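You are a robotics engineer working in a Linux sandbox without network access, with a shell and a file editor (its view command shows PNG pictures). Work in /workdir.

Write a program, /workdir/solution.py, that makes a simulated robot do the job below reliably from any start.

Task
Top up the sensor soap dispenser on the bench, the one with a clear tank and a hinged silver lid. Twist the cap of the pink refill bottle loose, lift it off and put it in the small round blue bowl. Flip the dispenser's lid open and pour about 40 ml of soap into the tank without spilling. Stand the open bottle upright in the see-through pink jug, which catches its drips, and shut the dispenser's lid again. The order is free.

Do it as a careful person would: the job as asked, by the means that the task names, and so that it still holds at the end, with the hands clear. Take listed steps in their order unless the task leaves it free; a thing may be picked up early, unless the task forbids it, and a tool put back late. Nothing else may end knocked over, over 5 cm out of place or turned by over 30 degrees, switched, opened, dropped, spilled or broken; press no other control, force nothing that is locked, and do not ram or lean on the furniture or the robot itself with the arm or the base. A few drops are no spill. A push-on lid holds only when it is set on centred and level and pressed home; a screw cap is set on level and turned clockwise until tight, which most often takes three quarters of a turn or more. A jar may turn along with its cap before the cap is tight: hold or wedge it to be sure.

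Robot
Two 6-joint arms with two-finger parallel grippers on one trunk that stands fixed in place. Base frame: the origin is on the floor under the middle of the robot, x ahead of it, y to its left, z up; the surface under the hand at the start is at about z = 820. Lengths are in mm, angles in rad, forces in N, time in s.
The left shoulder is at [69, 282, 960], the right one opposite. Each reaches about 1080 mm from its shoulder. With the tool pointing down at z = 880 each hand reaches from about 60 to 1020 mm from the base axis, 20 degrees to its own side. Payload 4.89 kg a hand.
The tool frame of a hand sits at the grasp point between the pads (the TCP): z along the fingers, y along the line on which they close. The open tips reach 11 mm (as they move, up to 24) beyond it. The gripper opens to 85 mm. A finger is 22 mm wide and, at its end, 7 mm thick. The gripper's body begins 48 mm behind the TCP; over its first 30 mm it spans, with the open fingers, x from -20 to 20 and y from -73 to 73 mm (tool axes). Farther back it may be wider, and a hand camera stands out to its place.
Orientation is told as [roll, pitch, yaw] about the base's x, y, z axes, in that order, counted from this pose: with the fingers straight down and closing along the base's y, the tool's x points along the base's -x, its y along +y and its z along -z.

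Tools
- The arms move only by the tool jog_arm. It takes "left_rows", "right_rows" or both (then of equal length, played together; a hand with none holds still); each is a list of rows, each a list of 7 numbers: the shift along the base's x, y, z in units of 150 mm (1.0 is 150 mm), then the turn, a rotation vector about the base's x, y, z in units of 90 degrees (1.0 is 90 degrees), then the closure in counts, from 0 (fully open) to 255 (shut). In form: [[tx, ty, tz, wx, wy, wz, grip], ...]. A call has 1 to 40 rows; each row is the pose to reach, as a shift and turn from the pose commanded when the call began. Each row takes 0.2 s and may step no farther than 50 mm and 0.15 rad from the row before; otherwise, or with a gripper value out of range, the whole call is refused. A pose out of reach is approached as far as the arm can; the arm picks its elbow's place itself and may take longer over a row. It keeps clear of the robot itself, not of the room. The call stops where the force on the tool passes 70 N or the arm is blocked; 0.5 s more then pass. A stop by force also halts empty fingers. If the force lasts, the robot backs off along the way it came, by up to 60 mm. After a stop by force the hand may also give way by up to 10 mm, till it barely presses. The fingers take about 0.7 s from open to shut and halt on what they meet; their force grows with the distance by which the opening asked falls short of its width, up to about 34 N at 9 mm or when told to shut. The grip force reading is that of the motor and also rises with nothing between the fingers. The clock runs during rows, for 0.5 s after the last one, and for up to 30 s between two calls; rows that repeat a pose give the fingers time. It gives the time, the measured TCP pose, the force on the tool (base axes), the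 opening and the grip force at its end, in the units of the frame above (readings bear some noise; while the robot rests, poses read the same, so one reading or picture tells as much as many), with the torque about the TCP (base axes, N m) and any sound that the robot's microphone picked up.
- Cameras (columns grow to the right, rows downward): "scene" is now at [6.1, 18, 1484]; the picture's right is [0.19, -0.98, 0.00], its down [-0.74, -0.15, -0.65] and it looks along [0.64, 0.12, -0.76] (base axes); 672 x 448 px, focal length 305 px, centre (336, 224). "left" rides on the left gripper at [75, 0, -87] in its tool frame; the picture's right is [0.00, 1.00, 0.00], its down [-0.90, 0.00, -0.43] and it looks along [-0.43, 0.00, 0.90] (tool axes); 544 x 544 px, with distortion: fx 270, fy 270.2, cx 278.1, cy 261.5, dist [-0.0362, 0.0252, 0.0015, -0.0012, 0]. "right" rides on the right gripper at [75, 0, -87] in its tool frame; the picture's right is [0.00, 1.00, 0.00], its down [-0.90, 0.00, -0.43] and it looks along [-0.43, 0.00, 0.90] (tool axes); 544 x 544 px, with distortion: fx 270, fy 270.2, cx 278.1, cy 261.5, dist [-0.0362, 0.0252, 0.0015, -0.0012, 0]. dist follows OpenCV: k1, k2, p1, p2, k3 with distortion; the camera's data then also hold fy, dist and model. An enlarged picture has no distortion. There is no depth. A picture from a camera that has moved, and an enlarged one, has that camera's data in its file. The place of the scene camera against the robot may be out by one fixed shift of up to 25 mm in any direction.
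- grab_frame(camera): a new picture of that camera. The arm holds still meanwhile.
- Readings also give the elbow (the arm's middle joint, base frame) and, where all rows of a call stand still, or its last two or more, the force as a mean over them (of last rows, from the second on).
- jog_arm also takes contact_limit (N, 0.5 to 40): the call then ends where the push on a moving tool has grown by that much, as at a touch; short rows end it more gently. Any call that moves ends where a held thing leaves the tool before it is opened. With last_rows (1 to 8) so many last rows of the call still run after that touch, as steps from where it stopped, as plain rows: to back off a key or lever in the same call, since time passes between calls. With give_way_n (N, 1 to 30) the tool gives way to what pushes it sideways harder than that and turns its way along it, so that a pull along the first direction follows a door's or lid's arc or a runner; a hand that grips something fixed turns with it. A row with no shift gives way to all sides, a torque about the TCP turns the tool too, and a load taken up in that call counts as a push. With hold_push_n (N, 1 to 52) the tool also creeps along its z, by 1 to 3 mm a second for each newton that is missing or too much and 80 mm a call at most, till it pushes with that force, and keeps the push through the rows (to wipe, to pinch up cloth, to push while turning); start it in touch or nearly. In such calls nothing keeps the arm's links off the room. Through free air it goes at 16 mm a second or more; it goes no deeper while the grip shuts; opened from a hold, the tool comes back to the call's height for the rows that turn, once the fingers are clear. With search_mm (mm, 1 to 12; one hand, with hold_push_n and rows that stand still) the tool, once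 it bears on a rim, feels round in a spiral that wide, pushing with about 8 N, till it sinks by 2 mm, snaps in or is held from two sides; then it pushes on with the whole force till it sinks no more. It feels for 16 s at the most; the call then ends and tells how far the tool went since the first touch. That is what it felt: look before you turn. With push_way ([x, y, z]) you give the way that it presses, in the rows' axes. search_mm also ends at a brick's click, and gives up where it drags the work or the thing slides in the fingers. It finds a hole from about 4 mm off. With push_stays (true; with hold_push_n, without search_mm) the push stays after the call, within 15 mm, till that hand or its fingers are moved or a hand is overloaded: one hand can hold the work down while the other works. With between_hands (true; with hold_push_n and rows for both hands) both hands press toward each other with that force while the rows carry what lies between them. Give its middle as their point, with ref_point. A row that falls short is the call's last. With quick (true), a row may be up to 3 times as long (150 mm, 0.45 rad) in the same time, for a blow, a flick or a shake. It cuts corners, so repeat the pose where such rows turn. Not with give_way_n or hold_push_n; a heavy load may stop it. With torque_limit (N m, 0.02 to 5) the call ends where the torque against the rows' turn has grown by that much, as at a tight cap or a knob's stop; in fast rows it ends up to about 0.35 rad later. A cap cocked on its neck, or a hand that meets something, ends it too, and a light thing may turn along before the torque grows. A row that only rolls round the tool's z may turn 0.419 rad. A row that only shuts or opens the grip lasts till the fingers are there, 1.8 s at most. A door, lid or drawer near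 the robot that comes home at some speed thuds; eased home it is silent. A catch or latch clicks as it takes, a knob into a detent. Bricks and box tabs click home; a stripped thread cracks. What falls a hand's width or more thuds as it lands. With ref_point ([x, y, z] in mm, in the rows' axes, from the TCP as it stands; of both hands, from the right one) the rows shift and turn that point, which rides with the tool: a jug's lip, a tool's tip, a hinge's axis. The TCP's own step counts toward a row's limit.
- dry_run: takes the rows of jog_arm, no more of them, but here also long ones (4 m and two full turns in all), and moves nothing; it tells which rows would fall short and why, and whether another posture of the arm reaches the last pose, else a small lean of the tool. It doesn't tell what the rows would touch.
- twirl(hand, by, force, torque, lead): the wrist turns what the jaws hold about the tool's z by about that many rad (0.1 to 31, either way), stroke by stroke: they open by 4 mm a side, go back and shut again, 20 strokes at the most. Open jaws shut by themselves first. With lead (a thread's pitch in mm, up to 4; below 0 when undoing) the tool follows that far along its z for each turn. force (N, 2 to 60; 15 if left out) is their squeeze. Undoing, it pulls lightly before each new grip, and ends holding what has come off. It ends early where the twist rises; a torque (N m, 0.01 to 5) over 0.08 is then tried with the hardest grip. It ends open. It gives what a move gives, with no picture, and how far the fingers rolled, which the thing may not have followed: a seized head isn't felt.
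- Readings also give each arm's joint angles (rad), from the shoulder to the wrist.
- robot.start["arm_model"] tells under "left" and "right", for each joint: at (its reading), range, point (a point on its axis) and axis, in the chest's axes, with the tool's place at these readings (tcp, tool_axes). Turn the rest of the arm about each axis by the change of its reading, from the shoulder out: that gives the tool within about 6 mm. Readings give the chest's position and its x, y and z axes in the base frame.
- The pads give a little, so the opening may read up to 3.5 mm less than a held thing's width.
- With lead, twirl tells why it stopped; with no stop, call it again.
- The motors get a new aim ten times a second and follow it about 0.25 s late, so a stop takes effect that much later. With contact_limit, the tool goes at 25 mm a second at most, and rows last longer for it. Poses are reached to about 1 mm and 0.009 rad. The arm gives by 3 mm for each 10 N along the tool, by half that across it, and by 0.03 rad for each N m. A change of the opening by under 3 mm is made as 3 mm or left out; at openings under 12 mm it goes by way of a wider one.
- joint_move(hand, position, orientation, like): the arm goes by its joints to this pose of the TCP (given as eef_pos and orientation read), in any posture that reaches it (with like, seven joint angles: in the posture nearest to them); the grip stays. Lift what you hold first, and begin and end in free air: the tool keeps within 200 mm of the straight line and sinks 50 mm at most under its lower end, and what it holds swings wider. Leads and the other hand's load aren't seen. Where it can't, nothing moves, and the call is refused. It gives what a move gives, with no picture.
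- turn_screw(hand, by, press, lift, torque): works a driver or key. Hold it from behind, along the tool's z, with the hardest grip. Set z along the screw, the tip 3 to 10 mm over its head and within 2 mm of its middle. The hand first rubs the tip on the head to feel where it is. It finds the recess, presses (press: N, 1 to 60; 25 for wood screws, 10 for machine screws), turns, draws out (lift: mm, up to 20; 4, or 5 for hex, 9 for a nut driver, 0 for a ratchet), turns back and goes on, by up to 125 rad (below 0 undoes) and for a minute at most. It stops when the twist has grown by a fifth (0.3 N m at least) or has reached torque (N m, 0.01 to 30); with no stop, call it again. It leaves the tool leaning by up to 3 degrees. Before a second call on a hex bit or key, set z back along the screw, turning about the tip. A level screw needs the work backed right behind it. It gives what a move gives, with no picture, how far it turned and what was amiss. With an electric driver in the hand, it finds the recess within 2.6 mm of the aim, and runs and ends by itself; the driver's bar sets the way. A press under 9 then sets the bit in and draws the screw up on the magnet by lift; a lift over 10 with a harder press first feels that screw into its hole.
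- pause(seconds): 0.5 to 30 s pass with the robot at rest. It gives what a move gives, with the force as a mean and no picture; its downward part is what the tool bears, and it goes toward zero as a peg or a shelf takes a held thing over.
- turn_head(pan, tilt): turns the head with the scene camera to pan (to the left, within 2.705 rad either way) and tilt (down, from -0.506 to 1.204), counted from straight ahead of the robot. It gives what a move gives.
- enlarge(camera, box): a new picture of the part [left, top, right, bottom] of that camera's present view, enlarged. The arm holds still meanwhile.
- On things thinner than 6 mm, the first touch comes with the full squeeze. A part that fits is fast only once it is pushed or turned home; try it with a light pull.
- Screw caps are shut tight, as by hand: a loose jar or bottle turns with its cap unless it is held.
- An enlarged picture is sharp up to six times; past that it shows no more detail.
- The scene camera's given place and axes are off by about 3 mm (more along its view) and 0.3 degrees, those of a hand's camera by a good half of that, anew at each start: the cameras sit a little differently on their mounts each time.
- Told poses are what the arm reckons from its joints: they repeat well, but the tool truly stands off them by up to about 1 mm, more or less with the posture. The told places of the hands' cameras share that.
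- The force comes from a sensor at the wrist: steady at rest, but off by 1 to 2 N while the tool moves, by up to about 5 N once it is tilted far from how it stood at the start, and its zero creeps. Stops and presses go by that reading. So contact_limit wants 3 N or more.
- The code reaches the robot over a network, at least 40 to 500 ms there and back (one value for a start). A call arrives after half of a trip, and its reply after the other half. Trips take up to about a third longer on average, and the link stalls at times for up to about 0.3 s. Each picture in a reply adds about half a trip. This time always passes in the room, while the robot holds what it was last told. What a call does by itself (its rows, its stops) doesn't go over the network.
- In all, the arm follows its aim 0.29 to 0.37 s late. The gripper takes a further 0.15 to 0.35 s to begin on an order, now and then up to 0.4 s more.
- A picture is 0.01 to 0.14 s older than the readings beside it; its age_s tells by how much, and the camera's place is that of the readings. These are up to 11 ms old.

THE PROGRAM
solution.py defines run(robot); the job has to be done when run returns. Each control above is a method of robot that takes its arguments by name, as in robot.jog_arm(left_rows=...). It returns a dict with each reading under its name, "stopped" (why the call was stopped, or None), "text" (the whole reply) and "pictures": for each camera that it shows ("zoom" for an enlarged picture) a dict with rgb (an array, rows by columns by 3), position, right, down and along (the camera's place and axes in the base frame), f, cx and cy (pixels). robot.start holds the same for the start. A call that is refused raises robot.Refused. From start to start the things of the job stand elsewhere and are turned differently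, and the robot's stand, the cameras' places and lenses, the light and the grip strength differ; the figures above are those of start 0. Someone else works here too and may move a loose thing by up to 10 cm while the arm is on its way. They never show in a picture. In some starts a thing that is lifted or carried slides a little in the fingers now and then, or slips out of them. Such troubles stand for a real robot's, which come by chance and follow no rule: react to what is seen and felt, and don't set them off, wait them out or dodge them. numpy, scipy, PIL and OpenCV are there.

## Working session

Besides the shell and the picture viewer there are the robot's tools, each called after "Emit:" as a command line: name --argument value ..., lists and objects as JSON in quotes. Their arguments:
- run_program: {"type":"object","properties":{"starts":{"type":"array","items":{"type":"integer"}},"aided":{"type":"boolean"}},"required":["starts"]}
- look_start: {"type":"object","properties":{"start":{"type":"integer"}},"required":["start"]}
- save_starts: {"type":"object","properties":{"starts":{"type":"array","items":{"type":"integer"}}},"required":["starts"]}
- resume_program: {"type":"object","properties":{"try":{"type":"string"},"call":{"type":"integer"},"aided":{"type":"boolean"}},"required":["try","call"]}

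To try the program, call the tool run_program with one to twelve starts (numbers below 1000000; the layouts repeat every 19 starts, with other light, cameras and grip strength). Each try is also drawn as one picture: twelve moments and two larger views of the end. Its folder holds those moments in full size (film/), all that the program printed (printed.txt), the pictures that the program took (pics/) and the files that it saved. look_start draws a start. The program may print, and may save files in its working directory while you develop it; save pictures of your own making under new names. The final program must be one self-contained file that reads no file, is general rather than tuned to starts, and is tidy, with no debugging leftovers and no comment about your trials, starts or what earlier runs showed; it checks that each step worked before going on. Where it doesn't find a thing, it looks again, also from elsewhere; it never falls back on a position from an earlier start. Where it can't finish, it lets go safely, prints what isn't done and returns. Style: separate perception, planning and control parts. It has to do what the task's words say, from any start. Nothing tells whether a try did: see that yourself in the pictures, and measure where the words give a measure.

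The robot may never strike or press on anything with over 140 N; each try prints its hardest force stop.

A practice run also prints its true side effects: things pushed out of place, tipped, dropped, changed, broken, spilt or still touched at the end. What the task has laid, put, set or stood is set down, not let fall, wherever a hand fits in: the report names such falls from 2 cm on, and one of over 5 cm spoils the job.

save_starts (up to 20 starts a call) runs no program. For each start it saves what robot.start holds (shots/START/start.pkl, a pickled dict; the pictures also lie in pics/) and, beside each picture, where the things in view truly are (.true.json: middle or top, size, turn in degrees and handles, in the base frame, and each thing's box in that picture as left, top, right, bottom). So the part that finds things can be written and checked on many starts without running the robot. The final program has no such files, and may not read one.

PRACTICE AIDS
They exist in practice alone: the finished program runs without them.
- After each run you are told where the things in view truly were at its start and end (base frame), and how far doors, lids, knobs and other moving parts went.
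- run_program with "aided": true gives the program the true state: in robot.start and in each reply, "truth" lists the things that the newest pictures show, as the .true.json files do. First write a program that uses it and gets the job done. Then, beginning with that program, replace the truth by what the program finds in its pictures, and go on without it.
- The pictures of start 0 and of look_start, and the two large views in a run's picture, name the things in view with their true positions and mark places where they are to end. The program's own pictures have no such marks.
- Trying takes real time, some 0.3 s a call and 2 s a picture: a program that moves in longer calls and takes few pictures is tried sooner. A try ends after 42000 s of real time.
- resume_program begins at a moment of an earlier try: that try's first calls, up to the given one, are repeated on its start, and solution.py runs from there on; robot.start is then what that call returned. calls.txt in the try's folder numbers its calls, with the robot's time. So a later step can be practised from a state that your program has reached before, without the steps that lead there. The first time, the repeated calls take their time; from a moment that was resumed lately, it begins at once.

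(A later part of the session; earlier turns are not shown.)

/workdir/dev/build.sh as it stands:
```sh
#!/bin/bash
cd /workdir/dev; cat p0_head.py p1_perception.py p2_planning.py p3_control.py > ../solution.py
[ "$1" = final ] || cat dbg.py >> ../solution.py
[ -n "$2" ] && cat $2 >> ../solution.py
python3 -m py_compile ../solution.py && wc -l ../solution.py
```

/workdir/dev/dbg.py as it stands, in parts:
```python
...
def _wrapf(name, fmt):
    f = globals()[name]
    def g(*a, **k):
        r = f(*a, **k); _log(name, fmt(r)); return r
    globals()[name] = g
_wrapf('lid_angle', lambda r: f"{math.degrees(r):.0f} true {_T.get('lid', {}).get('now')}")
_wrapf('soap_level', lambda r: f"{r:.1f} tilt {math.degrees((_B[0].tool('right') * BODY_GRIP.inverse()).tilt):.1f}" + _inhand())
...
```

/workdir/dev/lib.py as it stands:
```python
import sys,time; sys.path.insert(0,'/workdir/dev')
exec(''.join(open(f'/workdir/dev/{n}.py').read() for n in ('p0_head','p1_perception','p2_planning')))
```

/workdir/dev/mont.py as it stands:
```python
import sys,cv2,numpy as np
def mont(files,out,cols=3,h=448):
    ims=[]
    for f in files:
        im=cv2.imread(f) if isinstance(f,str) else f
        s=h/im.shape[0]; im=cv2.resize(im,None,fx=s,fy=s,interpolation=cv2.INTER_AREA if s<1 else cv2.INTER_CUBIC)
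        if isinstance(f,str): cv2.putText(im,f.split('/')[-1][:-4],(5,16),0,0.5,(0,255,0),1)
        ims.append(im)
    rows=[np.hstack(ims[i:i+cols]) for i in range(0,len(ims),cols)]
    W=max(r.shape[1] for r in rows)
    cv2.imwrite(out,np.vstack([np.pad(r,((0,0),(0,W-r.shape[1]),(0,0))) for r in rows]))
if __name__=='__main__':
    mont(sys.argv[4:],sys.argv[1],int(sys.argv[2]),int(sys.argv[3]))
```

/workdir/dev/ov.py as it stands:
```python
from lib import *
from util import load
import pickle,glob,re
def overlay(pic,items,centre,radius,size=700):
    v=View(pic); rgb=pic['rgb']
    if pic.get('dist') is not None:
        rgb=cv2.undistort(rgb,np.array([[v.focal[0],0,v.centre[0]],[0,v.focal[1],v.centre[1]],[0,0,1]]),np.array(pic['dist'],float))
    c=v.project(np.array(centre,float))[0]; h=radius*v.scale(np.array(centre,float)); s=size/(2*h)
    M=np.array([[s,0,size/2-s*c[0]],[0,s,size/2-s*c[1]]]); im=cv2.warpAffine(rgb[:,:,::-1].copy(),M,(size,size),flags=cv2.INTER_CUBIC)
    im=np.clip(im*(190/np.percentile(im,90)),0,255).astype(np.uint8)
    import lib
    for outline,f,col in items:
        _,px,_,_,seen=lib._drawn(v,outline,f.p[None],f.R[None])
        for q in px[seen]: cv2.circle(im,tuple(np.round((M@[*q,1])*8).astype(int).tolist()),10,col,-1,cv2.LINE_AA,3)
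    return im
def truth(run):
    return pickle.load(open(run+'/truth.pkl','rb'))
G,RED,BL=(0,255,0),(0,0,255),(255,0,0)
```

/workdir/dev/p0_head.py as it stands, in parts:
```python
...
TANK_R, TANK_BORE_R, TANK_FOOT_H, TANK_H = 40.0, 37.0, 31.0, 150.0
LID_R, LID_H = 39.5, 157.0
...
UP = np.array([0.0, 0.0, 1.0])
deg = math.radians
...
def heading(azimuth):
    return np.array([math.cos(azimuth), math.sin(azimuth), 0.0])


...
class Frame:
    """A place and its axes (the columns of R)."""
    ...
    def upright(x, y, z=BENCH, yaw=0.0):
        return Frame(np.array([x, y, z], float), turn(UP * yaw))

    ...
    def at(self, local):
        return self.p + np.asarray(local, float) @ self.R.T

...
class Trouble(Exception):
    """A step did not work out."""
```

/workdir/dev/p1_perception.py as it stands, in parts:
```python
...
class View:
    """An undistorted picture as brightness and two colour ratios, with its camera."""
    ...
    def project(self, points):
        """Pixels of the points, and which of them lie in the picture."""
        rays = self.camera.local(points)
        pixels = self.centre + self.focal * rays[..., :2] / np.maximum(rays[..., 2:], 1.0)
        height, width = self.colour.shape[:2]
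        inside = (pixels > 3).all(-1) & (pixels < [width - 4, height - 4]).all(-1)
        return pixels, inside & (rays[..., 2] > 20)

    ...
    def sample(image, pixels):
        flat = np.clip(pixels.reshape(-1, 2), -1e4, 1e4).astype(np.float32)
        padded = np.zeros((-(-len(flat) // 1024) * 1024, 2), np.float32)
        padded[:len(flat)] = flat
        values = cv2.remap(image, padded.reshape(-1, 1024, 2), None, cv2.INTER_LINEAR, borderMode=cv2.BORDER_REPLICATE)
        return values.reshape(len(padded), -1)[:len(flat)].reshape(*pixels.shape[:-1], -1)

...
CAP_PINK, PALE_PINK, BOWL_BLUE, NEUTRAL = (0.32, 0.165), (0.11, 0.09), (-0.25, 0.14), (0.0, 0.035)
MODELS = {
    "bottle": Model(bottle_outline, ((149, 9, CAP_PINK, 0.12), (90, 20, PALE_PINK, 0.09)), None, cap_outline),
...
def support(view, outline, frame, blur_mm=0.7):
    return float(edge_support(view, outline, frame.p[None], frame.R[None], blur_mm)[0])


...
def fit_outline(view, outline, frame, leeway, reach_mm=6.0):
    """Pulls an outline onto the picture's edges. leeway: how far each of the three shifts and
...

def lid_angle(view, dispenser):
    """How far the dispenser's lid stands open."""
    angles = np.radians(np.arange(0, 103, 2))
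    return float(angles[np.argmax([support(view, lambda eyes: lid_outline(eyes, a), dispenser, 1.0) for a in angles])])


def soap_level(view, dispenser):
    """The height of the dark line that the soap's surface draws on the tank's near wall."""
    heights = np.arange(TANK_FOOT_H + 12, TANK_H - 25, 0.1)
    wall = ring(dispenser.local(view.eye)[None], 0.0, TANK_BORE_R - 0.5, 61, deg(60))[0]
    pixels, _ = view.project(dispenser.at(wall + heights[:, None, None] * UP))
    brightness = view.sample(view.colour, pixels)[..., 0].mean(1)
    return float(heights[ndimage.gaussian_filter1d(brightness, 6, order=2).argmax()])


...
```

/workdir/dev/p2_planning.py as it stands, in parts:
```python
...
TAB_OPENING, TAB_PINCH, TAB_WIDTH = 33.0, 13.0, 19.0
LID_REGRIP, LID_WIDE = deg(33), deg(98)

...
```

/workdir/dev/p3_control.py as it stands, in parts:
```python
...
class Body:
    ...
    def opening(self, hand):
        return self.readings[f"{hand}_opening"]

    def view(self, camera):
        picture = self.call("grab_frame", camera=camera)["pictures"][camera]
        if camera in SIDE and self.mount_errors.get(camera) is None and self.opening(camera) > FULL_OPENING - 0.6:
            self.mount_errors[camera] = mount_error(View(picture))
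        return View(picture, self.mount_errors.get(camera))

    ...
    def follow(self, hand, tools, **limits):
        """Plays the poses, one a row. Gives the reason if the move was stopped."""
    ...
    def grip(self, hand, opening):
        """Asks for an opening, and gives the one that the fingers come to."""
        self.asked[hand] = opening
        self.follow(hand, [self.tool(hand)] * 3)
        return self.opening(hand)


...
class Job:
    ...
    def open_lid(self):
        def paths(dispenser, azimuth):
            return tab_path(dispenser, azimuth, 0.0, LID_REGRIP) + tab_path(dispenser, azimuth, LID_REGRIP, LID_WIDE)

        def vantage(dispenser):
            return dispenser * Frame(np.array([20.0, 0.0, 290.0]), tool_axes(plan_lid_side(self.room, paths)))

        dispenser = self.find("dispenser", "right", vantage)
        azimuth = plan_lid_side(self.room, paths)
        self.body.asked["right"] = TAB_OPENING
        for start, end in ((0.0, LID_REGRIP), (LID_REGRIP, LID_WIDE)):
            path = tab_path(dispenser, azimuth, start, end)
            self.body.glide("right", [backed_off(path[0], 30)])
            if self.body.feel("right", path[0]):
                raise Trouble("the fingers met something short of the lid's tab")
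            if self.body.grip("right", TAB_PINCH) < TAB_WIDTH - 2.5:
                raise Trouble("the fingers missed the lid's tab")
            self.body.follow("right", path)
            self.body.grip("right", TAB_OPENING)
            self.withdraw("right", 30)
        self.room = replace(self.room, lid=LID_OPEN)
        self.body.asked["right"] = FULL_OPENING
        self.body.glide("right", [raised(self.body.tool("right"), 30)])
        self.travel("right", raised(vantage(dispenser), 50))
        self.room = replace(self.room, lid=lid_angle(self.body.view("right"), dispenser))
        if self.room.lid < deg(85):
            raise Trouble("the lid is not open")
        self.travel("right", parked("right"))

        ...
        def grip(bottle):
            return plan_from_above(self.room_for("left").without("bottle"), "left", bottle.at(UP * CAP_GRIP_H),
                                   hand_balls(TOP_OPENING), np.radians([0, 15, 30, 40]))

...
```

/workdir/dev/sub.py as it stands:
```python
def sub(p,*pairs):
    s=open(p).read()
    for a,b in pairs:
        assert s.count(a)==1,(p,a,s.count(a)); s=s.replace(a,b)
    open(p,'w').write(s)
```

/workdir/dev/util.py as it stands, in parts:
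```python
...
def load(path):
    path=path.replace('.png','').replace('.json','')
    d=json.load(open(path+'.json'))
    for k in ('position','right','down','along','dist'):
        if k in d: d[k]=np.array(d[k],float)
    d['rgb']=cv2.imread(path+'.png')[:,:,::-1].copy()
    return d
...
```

```bash
cd /workdir; for d in $(ls -d runs/* | tail -3); do echo $d; grep -v survey $d/log.txt; done
```

```text
runs/014_start1
[5 t5] mount_error [-0.1, 0.3, -1.3]
[6 t5] mount_error [0.7, -1.5, 1.0]
[6 t5] == open_lid
[8 t14] pinpoint dispenser score 0.69 [515.5, -291.3] err [0.4, 1.3] yaw 1.0
[10 t19] feel right met False at [524.5, -346.1, 995.7] short 0.3
[11 t20] grip right 13 -> 19.8 F [-0.9, -0.8, -0.2]
[12 t20]    lid 0.0 disp [520.0, -325.0, 895.0]
[14 t26] grip right 33 -> 33.3 F [0.0, -0.6, 0.1]
[15 t26]    lid 33.1 disp [521.0, -325.0, 895.0]
[18 t34] feel right met False at [522.9, -336.5, 1037.2] short 1.1
[19 t37] grip right 13 -> 19.8 F [0.9, 1.2, -2.0]
[20 t37]    lid 33.0 disp [520.0, -325.0, 895.0]
[22 t45] grip right 33 -> 33.3 F [0.6, -0.9, 0.2]
[23 t45]    lid 99.0 disp [520.0, -323.0, 895.0]
[27 t51] lid_angle 102 true 99.0
runs/014_start4
[5 t7] mount_error [1.0, 0.0, 2.0]
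[6 t7] mount_error [0.1, -0.9, -0.2]
[6 t7] == open_lid
[8 t17] pinpoint dispenser score 0.82 [560.9, -457.7] err [-0.1, 0.8] yaw -0.5
[10 t22] feel right met False at [545.9, -404.3, 996.1] short 0.5
[11 t25] grip right 13 -> 19.9 F [-0.5, -0.2, 1.0]
[12 t25]    lid 0.0 disp [552.0, -427.0, 895.0]
[14 t32] grip right 33 -> 33.2 F [-0.4, 0.9, 0.8]
[15 t32]    lid 32.3 disp [553.0, -427.0, 895.0]
[18 t41] feel right met False at [548.8, -414.0, 1038.0] short 0.2
[19 t44] grip right 13 -> 19.9 F [0.4, 0.4, -0.1]
[20 t44]    lid 32.2 disp [552.0, -427.0, 895.0]
[22 t54] grip right 33 -> 33.2 F [-0.5, 1.2, 0.5]
[23 t54]    lid 97.2 disp [553.0, -428.0, 895.0]
[27 t61] lid_angle 0 true 97.2
[27 t61] TROUBLE in open_lid the lid is not open
runs/014_start6
[5 t7] mount_error [1.1, 1.0, -2.6]
[6 t7] mount_error [0.2, -0.4, 3.3]
[6 t7] == open_lid
[8 t12] pinpoint dispenser score 0.69 [473.3, -340.8] err [1.0, -0.9] yaw -1.1
[10 t17] feel right met False at [421.2, -321.7, 995.6] short 0.1
[11 t20] grip right 13 -> 20.0 F [-1.0, -1.3, 0.6]
[12 t20]    lid 0.0 disp [441.0, -328.0, 895.0]
[14 t26] grip right 33 -> 33.5 F [-1.0, -0.8, 0.3]
[15 t26]    lid 33.7 disp [440.0, -328.0, 895.0]
[18 t34] feel right met False at [430.8, -324.4, 1038.8] short 1.1
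[19 t37] grip right 13 -> 20.0 F [-0.1, -0.2, 1.1]
[20 t37]    lid 33.6 disp [440.0, -328.0, 895.0]
[22 t46] grip right 33 -> 33.3 F [-0.8, -0.8, 0.6]
[23 t46]    lid 97.9 disp [442.0, -329.0, 895.0]
[27 t52] lid_angle 100 true 97.9
```

```bash
cd /workdir/dev; python3 - <<'E'
from sub import sub
s=open('p1_perception.py').read()
old=s[s.index("def lid_angle("):s.index("def soap_level(")]
sub('p1_perception.py',(old,'''def soap_in_sight(view, dispenser):
    """The share of the tank's mouth, seen from above, that shows the soap's full colour."""
    mouth = np.array([heading(2.4 * k) * math.sqrt(k / 150) * (TANK_BORE_R - 3) + UP * TANK_H for k in range(150)])
    return float(np.mean(view.sample(view.colour, view.project(dispenser.at(mouth))[0])[:, 1] > SOAP_REDNESS))


'''),("MODELS = {","SOAP_REDNESS = 0.3\nMODELS = {"))
sub('p3_control.py',('''            self.body.follow("right", path)
            self.body.grip("right", TAB_OPENING)''','''            if self.body.follow("right", path) or self.body.opening("right") < TAB_WIDTH - 2.5:
                raise Trouble("the lid did not follow the fingers")
            self.body.grip("right", TAB_OPENING)'''),
('''        self.room = replace(self.room, lid=lid_angle(self.body.view("right"), dispenser))
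        if self.room.lid < deg(85):''','''        if soap_in_sight(self.body.view("right"), dispenser) < 0.1:'''),
('''        self.room = replace(self.room, lid=lid_angle(self.body.view("right"), dispenser))
        if not met or abs(height - LID_H) > 4 or self.room.lid > deg(6):''','''        if not met or abs(height - LID_H) > 4 or soap_in_sight(self.body.view("right"), dispenser) > 0.1:'''))
sub('p2_planning.py',("deg(33), deg(98)","deg(33), deg(97)"))
sub('dbg.py',("""_wrapf('lid_angle', lambda r: f"{math.degrees(r):.0f} true""","""_wrapf('soap_in_sight', lambda r: f"{r:.2f} true"""))
E
./build.sh dev
```

```text
1226 ../solution.py
```

Emit:
run_program --starts '[1,2,3,4]' --aided true

```text
start 1: the program ran to its end; ended at 152 s after 55 calls; force stops 0; side effects: soap dish was pushed out of place; soap refill is still touched; soap dish is still touched; picture: runs/015_start1/film.png
truly, at the start (base frame, mm): soap refill bottle middle [614.0, -4.0, 894.0], turned -53.0 degrees; soap bowl middle [530.0, 173.0, 840.0], turned -11.0 degrees; sensor soap dispenser lid middle [515.0, -294.0, 975.0], turned to -0.0 degrees (shut 0.0, open 100.0); sensor soap dispenser middle [520.0, -325.0, 895.0], turned 9.0 degrees; pink mug top [573.0, 383.0, 824.0], turned -29.0 degrees; sensor soap dispenser switch middle [528.0, -371.0, 973.0], turned to -0.0 degrees (shut 0.0, open 24.0); soap refill bottle cap middle [614.0, -4.0, 961.0], turned -53.0 degrees
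truly, at the end (base frame, mm): soap refill bottle middle [520.0, -400.0, 1179.0], turned -105.0 degrees; soap bowl middle [530.0, 173.0, 990.0], turned -11.0 degrees; sensor soap dispenser lid middle [508.0, -244.0, 1013.0], turned to 96.8 degrees (shut 0.0, open 100.0); sensor soap dispenser middle [519.0, -324.0, 895.0], turned 8.0 degrees; pink mug top [573.0, 383.0, 824.0], turned -29.0 degrees; soap refill bottle cap middle [528.0, 172.0, 988.0], turned 110.0 degrees; sensor soap dispenser switch middle [526.0, -371.0, 973.0], turned to -0.0 degrees (shut 0.0, open 24.0); water mug middle [589.0, 374.0, 877.0], turned -29.0 degrees; battery tester middle [745.0, 143.0, 829.0], turned -90.0 degrees; battery tester test button middle [745.0, 86.0, 839.0], slid to -0.0 (shut 0.0, open 2.0); electric toothbrush button middle [805.0, 0.0, 920.0], slid to -0.0 (shut 0.0, open 2.0); rechargeable battery middle [830.0, 190.0, 845.0], turned -90.0 degrees; rechargeable battery middle [830.0, 155.0, 845.0], turned -90.0 degrees; rechargeable battery middle [830.0, 120.0, 845.0], turned -90.0 degrees; wax tablet middle [820.0, 270.0, 829.0], turned -90.0 degrees; electric toothbrush middle [820.0, 0.0, 931.0], turned -90.0 degrees
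truly, parts that move: sensor soap dispenser lid turns from 0 (shut) to 100 (open) degrees: -0 at the start, -0 to 96.8 on the way, 96.8 at the end; sensor soap dispenser switch turns from 0 (shut) to 24 (open) degrees: -0 at the start, -0 to -0 on the way, -0 at the end; bath thermometer button slides from 0 (shut) to 2 (open) mm: -0 at the start, -0 to -0 on the way, -0 at the end; make-up drawer slides from 0 (shut) to 495 (open) mm: 0 at the start, 0 to 0 on the way, 0 at the end; electric toothbrush button slides from 0 (shut) to 2 (open) mm: -0 at the start, -0 to -0 on the way, -0 at the end; battery tester test button slides from 0 (shut) to 2 (open) mm: -0 at the start, -0 to -0 on the way, -0 at the end; battery tester minus spring slides from 0 (shut) to 3 (open) mm: -0 at the start, -0 to -0 on the way, -0 at the end; dental drawer slides from 0 (shut) to 495 (open) mm: 0 at the start, 0 to 0 on the way, 0 at the end
Not done: the cap is not in the bowl

start 2: the program ran to its end; ended at 94 s after 41 calls; force stops 0; side effects: soap refill is still touched; picture: runs/015_start2/film.png
truly, at the start (base frame, mm): soap refill bottle middle [557.0, -51.0, 894.0], turned 24.0 degrees; soap bowl middle [530.0, 48.0, 840.0], turned 15.0 degrees; sensor soap dispenser lid middle [504.0, -148.0, 975.0], turned to -0.0 degrees (shut 0.0, open 100.0); sensor soap dispenser middle [503.0, -179.0, 895.0], turned -1.0 degrees; pink mug top [462.0, 310.0, 824.0], turned 82.0 degrees; sensor soap dispenser switch middle [502.0, -226.0, 973.0], turned to -0.0 degrees (shut 0.0, open 24.0); soap refill bottle cap middle [557.0, -51.0, 961.0], turned 24.0 degrees; water mug middle [464.0, 328.0, 877.0], turned 82.0 degrees; tumbler middle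 [720.0, -280.0, 868.0], turned -90.0 degrees; electric toothbrush button middle [755.0, 0.0, 920.0], slid to -0.0 (shut 0.0, open 2.0); battery tester test button middle [695.0, 86.0, 839.0], slid to -0.0 (shut 0.0, open 2.0); bath thermometer button middle [681.0, -380.0, 834.0], slid to -0.0 (shut 0.0, open 2.0); battery tester middle [695.0, 143.0, 829.0], turned -90.0 degrees; measuring jug middle [734.0, -149.0, 883.0], turned -150.0 degrees; electric toothbrush middle [770.0, 0.0, 931.0], turned -90.0 degrees; battery tester minus spring middle [695.0, 205.0, 829.0], slid to -0.0 (shut 0.0, open 3.0)
truly, at the end (base frame, mm): soap refill bottle middle [460.0, 101.0, 959.0], turned 73.0 degrees; soap bowl middle [530.0, 48.0, 840.0], turned 15.0 degrees; sensor soap dispenser lid middle [506.0, -97.0, 1013.0], turned to 95.8 degrees (shut 0.0, open 100.0); sensor soap dispenser middle [503.0, -178.0, 895.0], turned -2.0 degrees; pink mug top [462.0, 310.0, 824.0], turned 82.0 degrees; soap refill bottle cap middle [459.0, 101.0, 1027.0], turned 73.0 degrees; water mug middle [464.0, 328.0, 877.0], turned 82.0 degrees; battery tester test button middle [695.0, 86.0, 839.0], slid to -0.0 (shut 0.0, open 2.0); battery tester middle [695.0, 143.0, 829.0], turned -90.0 degrees; battery tester minus spring middle [695.0, 205.0, 829.0], slid to -0.0 (shut 0.0, open 3.0); electric toothbrush button middle [755.0, 0.0, 920.0], slid to -0.0 (shut 0.0, open 2.0); sensor soap dispenser switch middle [501.0, -225.0, 973.0], turned to -0.0 degrees (shut 0.0, open 24.0); electric toothbrush middle [770.0, 0.0, 931.0], turned -90.0 degrees; rechargeable battery middle [780.0, 120.0, 845.0], turned -90.0 degrees; rechargeable battery middle [780.0, 155.0, 845.0], turned -90.0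 degrees; rechargeable battery middle [780.0, 190.0, 845.0], turned -90.0 degrees
truly, parts that move: sensor soap dispenser lid turns from 0 (shut) to 100 (open) degrees: -0 at the start, -0 to 95.8 on the way, 95.8 at the end; sensor soap dispenser switch turns from 0 (shut) to 24 (open) degrees: -0 at the start, -0 to -0 on the way, -0 at the end; electric toothbrush button slides from 0 (shut) to 2 (open) mm: -0 at the start, -0 to -0 on the way, -0 at the end; battery tester test button slides from 0 (shut) to 2 (open) mm: -0 at the start, -0 to -0 on the way, -0 at the end; bath thermometer button slides from 0 (shut) to 2 (open) mm: -0 at the start, -0 to -0 on the way, -0 at the end; battery tester minus spring slides from 0 (shut) to 3 (open) mm: -0 at the start, -0 to -0 on the way, -0 at the end; make-up drawer slides from 0 (shut) to 495 (open) mm: 0 at the start, 0 to 0 on the way, 0 at the end
Not done: the bottle's top is not where it should be

start 3: the program ran to its end; ended at 144 s after 55 calls; force stops 0; side effects: soap dish was pushed out of place; soap refill is still touched; soap dish is still touched; picture: runs/015_start3/film.png
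truly, at the start (base frame, mm): soap refill bottle middle [457.0, 84.0, 894.0], turned -139.0 degrees; soap bowl middle [475.0, 288.0, 840.0], turned 83.0 degrees; sensor soap dispenser lid middle [558.0, -230.0, 975.0], turned to -0.0 degrees (shut 0.0, open 100.0); sensor soap dispenser middle [553.0, -261.0, 895.0], turned -9.0 degrees; pink mug top [525.0, 489.0, 824.0], turned -29.0 degrees; soap refill bottle cap middle [457.0, 84.0, 961.0], turned -139.0 degrees; sensor soap dispenser switch middle [546.0, -307.0, 973.0], turned to -0.0 degrees (shut 0.0, open 24.0); electric toothbrush button middle [755.0, 50.0, 920.0], slid to -0.0 (shut 0.0, open 2.0); battery tester test button middle [695.0, 136.0, 839.0], slid to -0.0 (shut 0.0, open 2.0)
truly, at the end (base frame, mm): soap refill bottle middle [520.0, -400.0, 1180.0], turned -162.0 degrees; soap bowl middle [475.0, 288.0, 990.0], turned 83.0 degrees; sensor soap dispenser lid middle [567.0, -178.0, 1013.0], turned to 97.2 degrees (shut 0.0, open 100.0); sensor soap dispenser middle [552.0, -257.0, 895.0], turned -10.0 degrees; pink mug top [525.0, 489.0, 824.0], turned -29.0 degrees; soap refill bottle cap middle [475.0, 288.0, 989.0], turned 67.0 degrees; sensor soap dispenser switch middle [544.0, -304.0, 973.0], turned to -0.0 degrees (shut 0.0, open 24.0); water mug middle [541.0, 480.0, 877.0], turned -29.0 degrees; battery tester middle [695.0, 193.0, 829.0], turned -90.0 degrees; wax tablet middle [770.0, 320.0, 829.0], turned -90.0 degrees; rechargeable battery middle [780.0, 240.0, 845.0], turned -90.0 degrees; gel brush middle [690.0, 500.0, 825.0], turned -80.0 degrees; rechargeable battery middle [780.0, 205.0, 845.0], turned -90.0 degrees; wax tablet middle [770.0, 380.0, 829.0], turned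 -90.0 degrees; sponge middle [560.0, -530.0, 838.0]; rechargeable battery middle [780.0, 170.0, 845.0], turned -90.0 degrees
truly, parts that move: sensor soap dispenser lid turns from 0 (shut) to 100 (open) degrees: -0 at the start, -0 to 99.1 on the way, 97.2 at the end; sensor soap dispenser switch turns from 0 (shut) to 24 (open) degrees: -0 at the start, -0 to -0 on the way, -0 at the end; electric toothbrush button slides from 0 (shut) to 2 (open) mm: -0 at the start, -0 to -0 on the way, -0 at the end; battery tester test button slides from 0 (shut) to 2 (open) mm: -0 at the start, -0 to -0 on the way, -0 at the end; bath thermometer button slides from 0 (shut) to 2 (open) mm: -0 at the start, -0 to -0 on the way, -0 at the end; make-up drawer slides from 0 (shut) to 495 (open) mm: 0 at the start, 0 to 0 on the way, 0 at the end; battery tester minus spring slides from 0 (shut) to 3 (open) mm: -0 at the start, -0 to -0 on the way, -0 at the end; dental drawer slides from 0 (shut) to 495 (open) mm: 0 at the start, 0 to 0 on the way, 0 at the end
Not done: the cap is not in the bowl

start 4: the program ran to its end; ended at 168 s after 55 calls; force stops 0; side effects: soap dish was pushed out of place; soap refill is still touched; soap dish is still touched; picture: runs/015_start4/film.png
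truly, at the start (base frame, mm): soap refill bottle middle [508.0, -131.0, 894.0], turned 126.0 degrees; soap bowl middle [444.0, 65.0, 840.0], turned 39.0 degrees; sensor soap dispenser lid middle [561.0, -457.0, 975.0], turned to -0.0 degrees (shut 0.0, open 100.0); sensor soap dispenser middle [552.0, -427.0, 895.0], turned -164.0 degrees; soap refill bottle cap middle [508.0, -131.0, 961.0], turned 126.0 degrees; sensor soap dispenser switch middle [539.0, -382.0, 973.0], turned to -0.0 degrees (shut 0.0, open 24.0)
truly, at the end (base frame, mm): soap refill bottle middle [520.0, -400.0, 1178.0], turned 117.0 degrees; soap bowl middle [445.0, 65.0, 989.0], turned 38.0 degrees; sensor soap dispenser lid middle [574.0, -505.0, 1013.0], turned to 96.0 degrees (shut 0.0, open 100.0); sensor soap dispenser middle [553.0, -428.0, 895.0], turned -164.0 degrees; soap refill bottle cap middle [447.0, 65.0, 987.0], turned -42.0 degrees; sensor soap dispenser switch middle [540.0, -382.0, 973.0], turned to -0.0 degrees (shut 0.0, open 24.0); battery tester test button middle [695.0, 86.0, 839.0], slid to -0.0 (shut 0.0, open 2.0); battery tester middle [695.0, 143.0, 829.0], turned -90.0 degrees; electric toothbrush button middle [755.0, 0.0, 920.0], slid to -0.0 (shut 0.0, open 2.0); water mug middle [513.0, 374.0, 877.0], turned 46.0 degrees; battery tester minus spring middle [695.0, 205.0, 829.0], slid to -0.0 (shut 0.0, open 3.0); electric toothbrush middle [770.0, 0.0, 931.0], turned -90.0 degrees; rechargeable battery middle [780.0, 120.0, 845.0], turned -90.0 degrees; sponge middle [560.0, -580.0, 838.0]; rechargeable battery middle [780.0, 155.0, 845.0], turned -90.0 degrees; tumbler middle [720.0, -280.0, 868.0], turned -90.0 degrees
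truly, parts that move: sensor soap dispenser lid turns from 0 (shut) to 100 (open) degrees: -0 at the start, -0 to 96 on the way, 96 at the end; sensor soap dispenser switch turns from 0 (shut) to 24 (open) degrees: -0 at the start, -0 to -0 on the way, -0 at the end; bath thermometer button slides from 0 (shut) to 2 (open) mm: -0 at the start, -0 to -0 on the way, -0 at the end; make-up drawer slides from 0 (shut) to 495 (open) mm: 0 at the start, 0 to 0 on the way, 0 at the end; electric toothbrush button slides from 0 (shut) to 2 (open) mm: -0 at the start, -0 to -0 on the way, -0 at the end; battery tester test button slides from 0 (shut) to 2 (open) mm: -0 at the start, -0 to -0 on the way, -0 at the end; battery tester minus spring slides from 0 (shut) to 3 (open) mm: -0 at the start, -0 to -0 on the way, -0 at the end
Not done: the cap is not in the bowl
```

```bash
cd /workdir; for d in $(ls -d runs/* | tail -4); do echo $d; grep -v "survey\|mount\|right 33\|right 13" $d/log.txt | cut -c1-150 | sed -n '1,200p' | awk '/soap_level/{printf "%s/%s ", $6,$4; next} {print}'; done
```

```text
runs/015_start1
[6 t5] == open_lid
[8 t14] pinpoint dispenser score 0.68 [515.3, -291.4] err [0.2, 1.2] yaw -0.5
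[10 t19] feel right met False at [523.7, -346.4, 996.1] short 0.7
[16 t34] feel right met False at [521.5, -336.0, 1038.1] short 0.3
[23 t50] soap_in_sight 0.35 true 96.8
[24 t56] == fetch_bottle
[26 t60] pinpoint bottle score 0.92 [613.5, -4.0] err [-0.5, 0.0]
[28 t64] feel left met False at [613.9, -4.1, 975.3] short 0.4
[29 t66] grip left 0 -> 33.3 F [0.1, -0.2, 0.1]
[30 t67] == pass_to_right
[30 t67] plan_handover [510.0, 50.0, 885.0] 25
[35 t82] feel right met False at [509.3, 50.1, 946.8] short 0.7
[36 t84] grip right 0 -> 53.8 F [0.1, 1.0, -2.3]
[37 t86] grip left 58 -> 58.2 F [-0.4, -0.2, -1.5]
[38 t87] == undo_cap
[43 t93] feel left met False at [510.1, 48.6, 1039.7] short 0.5
[44 t95] grip left 0 -> 33.3 F [0.1, -0.3, -0.5]
[45 t119] STOP twirl it has come off its thread and is still held
[46 t120] == lay_cap_in_bowl
[50 t141] pinpoint bowl score 0.97 [528.7, 173.2] err [-1.3, 0.2]
[52 t148] STOP jog_arm stopped in row 19 (left hand): the force on the tool changed by as much as was asked; the commanded pose now l
[52 t148] feel left met True at [529.1, 172.7, 853.0] short 5.3
[53 t150] grip left 42 -> 41.9 F [0.1, -0.1, 0.1]
[55 t152] cap_in_bowl False
[55 t152] TROUBLE in lay_cap_in_bowl the cap is not in the bowl
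runs/015_start2
[6 t5] == open_lid
[8 t14] pinpoint dispenser score 0.64 [503.7, -146.6] err [-0.2, -0.7] yaw -0.5
[10 t19] feel right met False at [501.8, -202.3, 995.9] short 0.3
[16 t34] feel right met False at [502.1, -191.5, 1038.6] short 0.3
[23 t51] soap_in_sight 0.35 true 95.8
[24 t56] == fetch_bottle
[26 t62] pinpoint bottle score 0.95 [557.3, -52.5] err [0.3, -1.5]
[28 t66] feel left met False at [557.9, -49.5, 975.1] short 0.6
[29 t68] grip left 0 -> 33.7 F [0.2, 0.5, 2.0]
[30 t70] == pass_to_right
[30 t70] plan_handover [460.0, 100.0, 885.0] 50
[35 t86] feel right met False at [459.7, 100.2, 946.8] short 0.4
[36 t89] grip right 0 -> 55.1 F [-0.5, -0.7, -1.7]
[37 t91] grip left 58 -> 58.5 F [0.2, 0.0, 0.3]
[38 t92] == undo_cap
[41 t94] TROUBLE in undo_cap the bottle's top is not where it should be
runs/015_start3
[6 t6] == open_lid
[8 t13] pinpoint dispenser score 0.75 [559.8, -227.8] err [1.7, -0.3] yaw -1.6
[10 t18] feel right met False at [550.5, -282.6, 995.7] short 0.6
[16 t33] feel right met False at [551.5, -272.3, 1038.0] short 0.5
[23 t48] MOVED disp [553.0, -261.0, 895.0] [552.0, -257.0, 895.0]
[23 t48] soap_in_sight 0.36 true 97.2
[24 t53] == fetch_bottle
[26 t56] pinpoint bottle score 0.93 [457.4, 82.5] err [0.4, -1.5]
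[28 t60] feel left met False at [457.4, 82.5, 975.2] short 0.3
[29 t62] grip left 0 -> 32.9 F [0.2, 0.8, 0.9]
[30 t63] == pass_to_right
[30 t63] plan_handover [510.0, 50.0, 885.0] 25
[35 t75] feel right met False at [510.0, 50.8, 947.2] short 0.8
[36 t78] grip right 0 -> 54.5 F [1.1, 0.8, -0.9]
[37 t80] grip left 58 -> 58.0 F [-0.4, 0.7, -0.2]
[38 t81] == undo_cap
[43 t86] feel left met False at [510.9, 48.3, 1040.1] short 0.8
[44 t88] grip left 0 -> 32.9 F [0.3, 1.2, 0.6]
[45 t113] STOP twirl it has come off its thread and is still held
[46 t114] == lay_cap_in_bowl
[50 t134] pinpoint bowl score 0.96 [474.7, 287.3] err [-0.3, -0.7]
[52 t140] STOP jog_arm stopped in row 19 (left hand): the force on the tool changed by as much as was asked; the commanded pose now l
[52 t140] feel left met True at [474.8, 287.6, 852.9] short 5.2
[53 t142] grip left 42 -> 42.1 F [-0.4, 0.1, -0.2]
[55 t144] cap_in_bowl False
[55 t144] TROUBLE in lay_cap_in_bowl the cap is not in the bowl
runs/015_start4
[6 t7] == open_lid
[8 t17] pinpoint dispenser score 0.81 [560.9, -457.7] err [-0.1, 0.8] yaw -0.5
[10 t22] feel right met False at [546.2, -404.5, 995.6] short 0.3
[16 t39] feel right met False at [548.9, -414.9, 1038.5] short 0.5
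[23 t57] soap_in_sight 0.47 true 96.0
[24 t64] == fetch_bottle
[26 t68] pinpoint bottle score 0.94 [509.7, -133.0] err [1.7, -2.0]
[28 t73] feel left met False at [509.4, -133.1, 976.4] short 0.9
[29 t76] grip left 0 -> 33.2 F [-0.7, -0.7, 0.9]
[30 t77] == pass_to_right
[30 t77] plan_handover [510.0, 0.0, 885.0] 25
[35 t91] feel right met False at [510.5, -0.2, 946.3] short 0.9
[36 t93] grip right 0 -> 55.7 F [-3.5, 6.8, -0.7]
[37 t95] grip left 58 -> 58.0 F [-0.4, -0.1, -0.7]
[38 t97] == undo_cap
[43 t104] feel left met False at [511.7, -0.9, 1040.4] short 0.7
[44 t106] grip left 0 -> 33.2 F [0.0, -0.4, 0.2]
[45 t130] STOP twirl it has come off its thread and is still held
[46 t132] == lay_cap_in_bowl
[50 t155] pinpoint bowl score 0.96 [445.4, 65.1] err [1.4, 0.1]
[52 t162] STOP jog_arm stopped in row 19 (left hand): the force on the tool changed by as much as was asked; the commanded pose now l
[52 t162] feel left met True at [445.6, 65.1, 853.0] short 5.3
[53 t165] grip left 42 -> 42.0 F [-1.3, 0.5, 1.3]
[55 t167] cap_in_bowl False
[55 t167] TROUBLE in lay_cap_in_bowl the cap is not in the bowl
```

```bash
cd /workdir; ls runs/015_start1/film runs/015_start2/pics | grep -v json | tr '\n' ' '; python3 dev/mont.py v/a.png 3 544 $(ls runs/015_start1/pics/*left.png | tail -2) $(ls runs/015_start2/pics/*left.png | tail -1) $(ls runs/015_start2/pics/*right.png | tail -2) $(ls runs/015_start1/film/*.png | tail -1)
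```

```text
runs/015_start1/film: 00_0s.png 01_5s.png 02_19s.png 03_31s.png 04_43s.png 05_56s.png 06_61s.png 07_72s.png 08_84s.png 09_119s.png 10_137s.png 11_152s.png  runs/015_start2/pics: 000_left.png 000_right.png 000_scene.png 005_scene.png 006_left.png 007_right.png 010_right.png 030_right.png 035_left.png 044_right.png 054_right.png 055_left.png 
```

View /workdir/v/a.png

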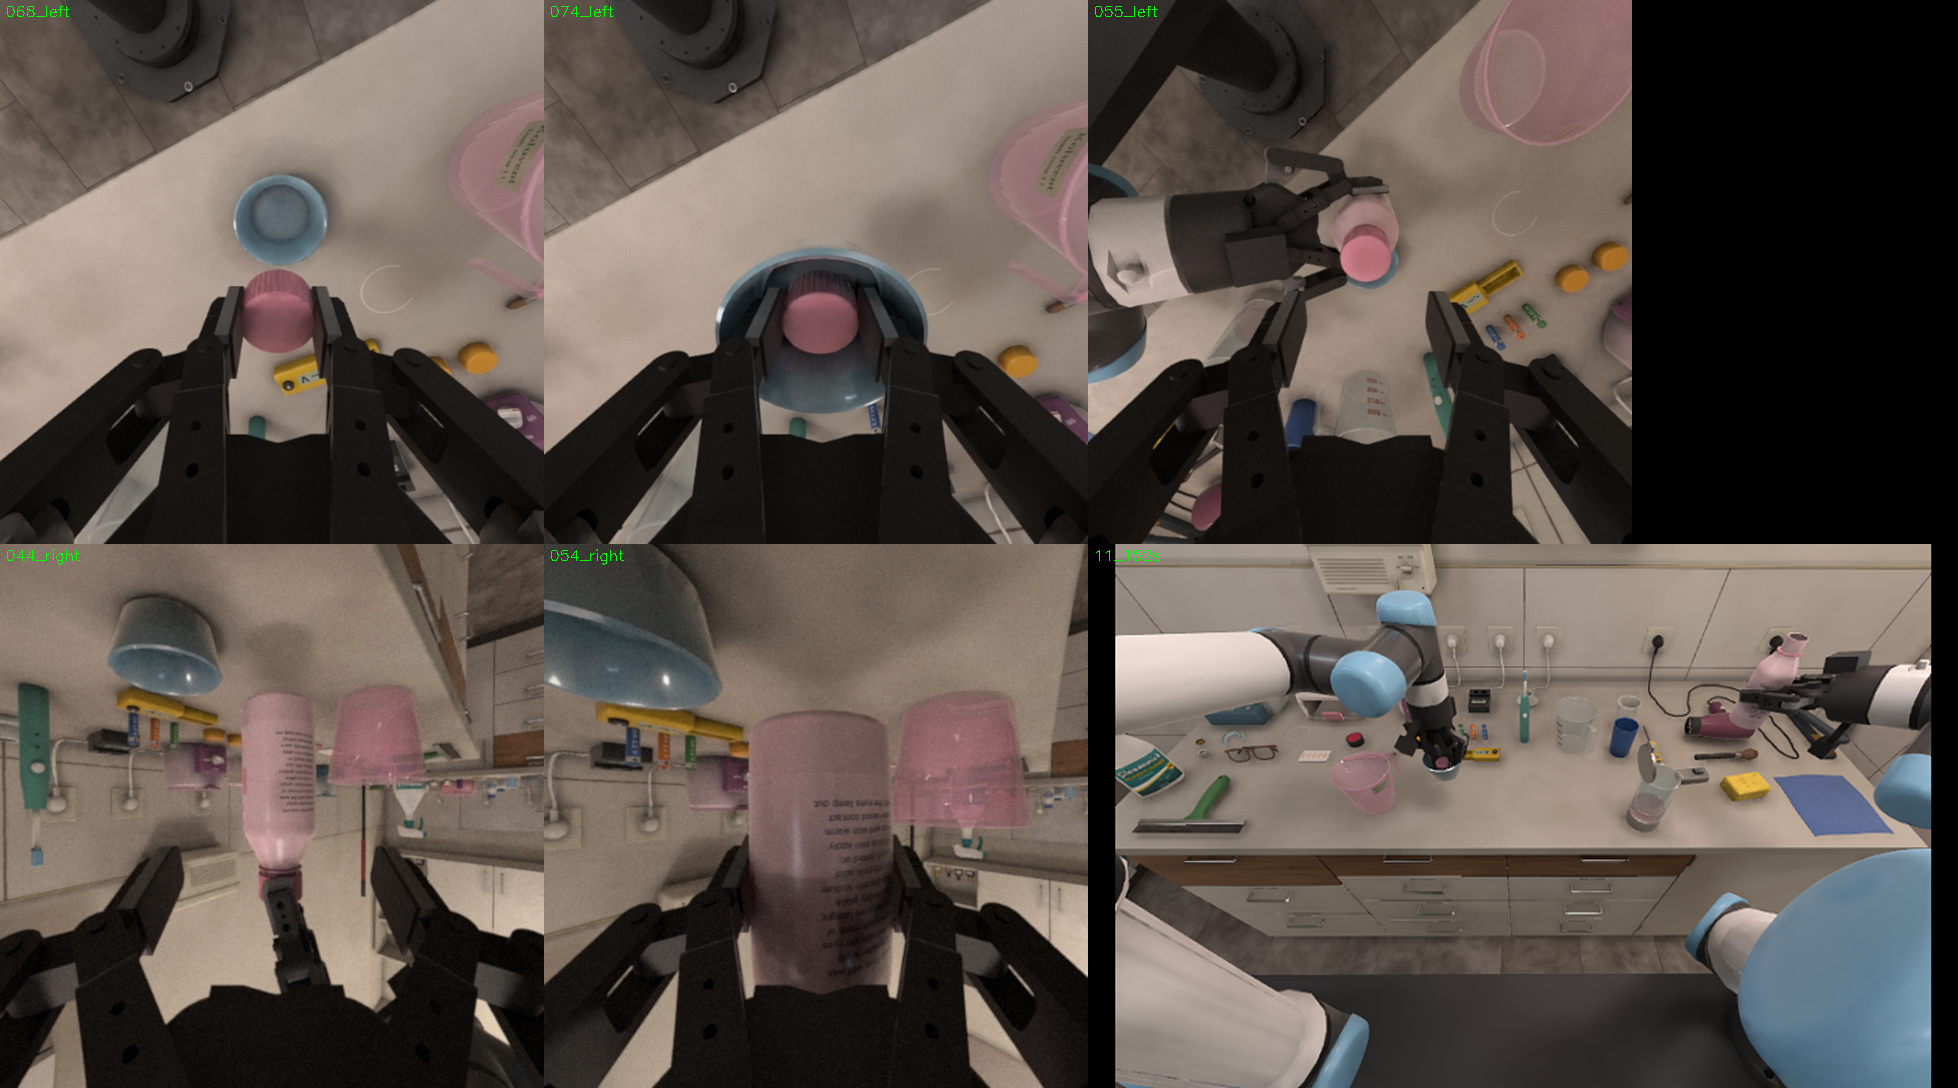

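```bash
cd /workdir/dev; python3 - <<'E'
from ov import *
for run,H in (('015_start2',(460,100,885)),('015_start1',(510,50,885)),('015_start3',(510,50,885)),('015_start4',(510,0,885))):
    fs=sorted(glob.glob(f'../runs/{run}/pics/*left.png')); f=fs[3]
    v=View(load(f)); b=Frame.upright(*H)
    g,sh=fit_outline(v,cap_outline,b,(8,8,0,0,0,0),9.0); g2,sh2=fit_outline(v,cap_outline,b,(8,8,6,0,0,0),9.0)
    print(run,f[-12:],g.p.round(1),round(sh,2),round(support(v,cap_outline,g),2),'|',g2.p.round(1),round(sh2,2),round(support(v,cap_outline,g2),2))
E
```

```text
015_start2 055_left.png [460.7  99.9 885. ] 0.55 0.91 | [460.  100.8 887.3] 0.74 0.9
015_start1 055_left.png [509.4  49.  885. ] 0.45 0.88 | [509.7  48.4 883.4] 0.54 0.89
015_start3 052_left.png [509.4  49.4 885. ] 0.61 0.88 | [509.4  49.5 885.2] 0.6 0.88
015_start4 054_left.png [510.6  -1.2 885. ] 0.5 0.9 | [ 5.098e+02 -3.000e-01  8.874e+02] 0.55 0.89
```

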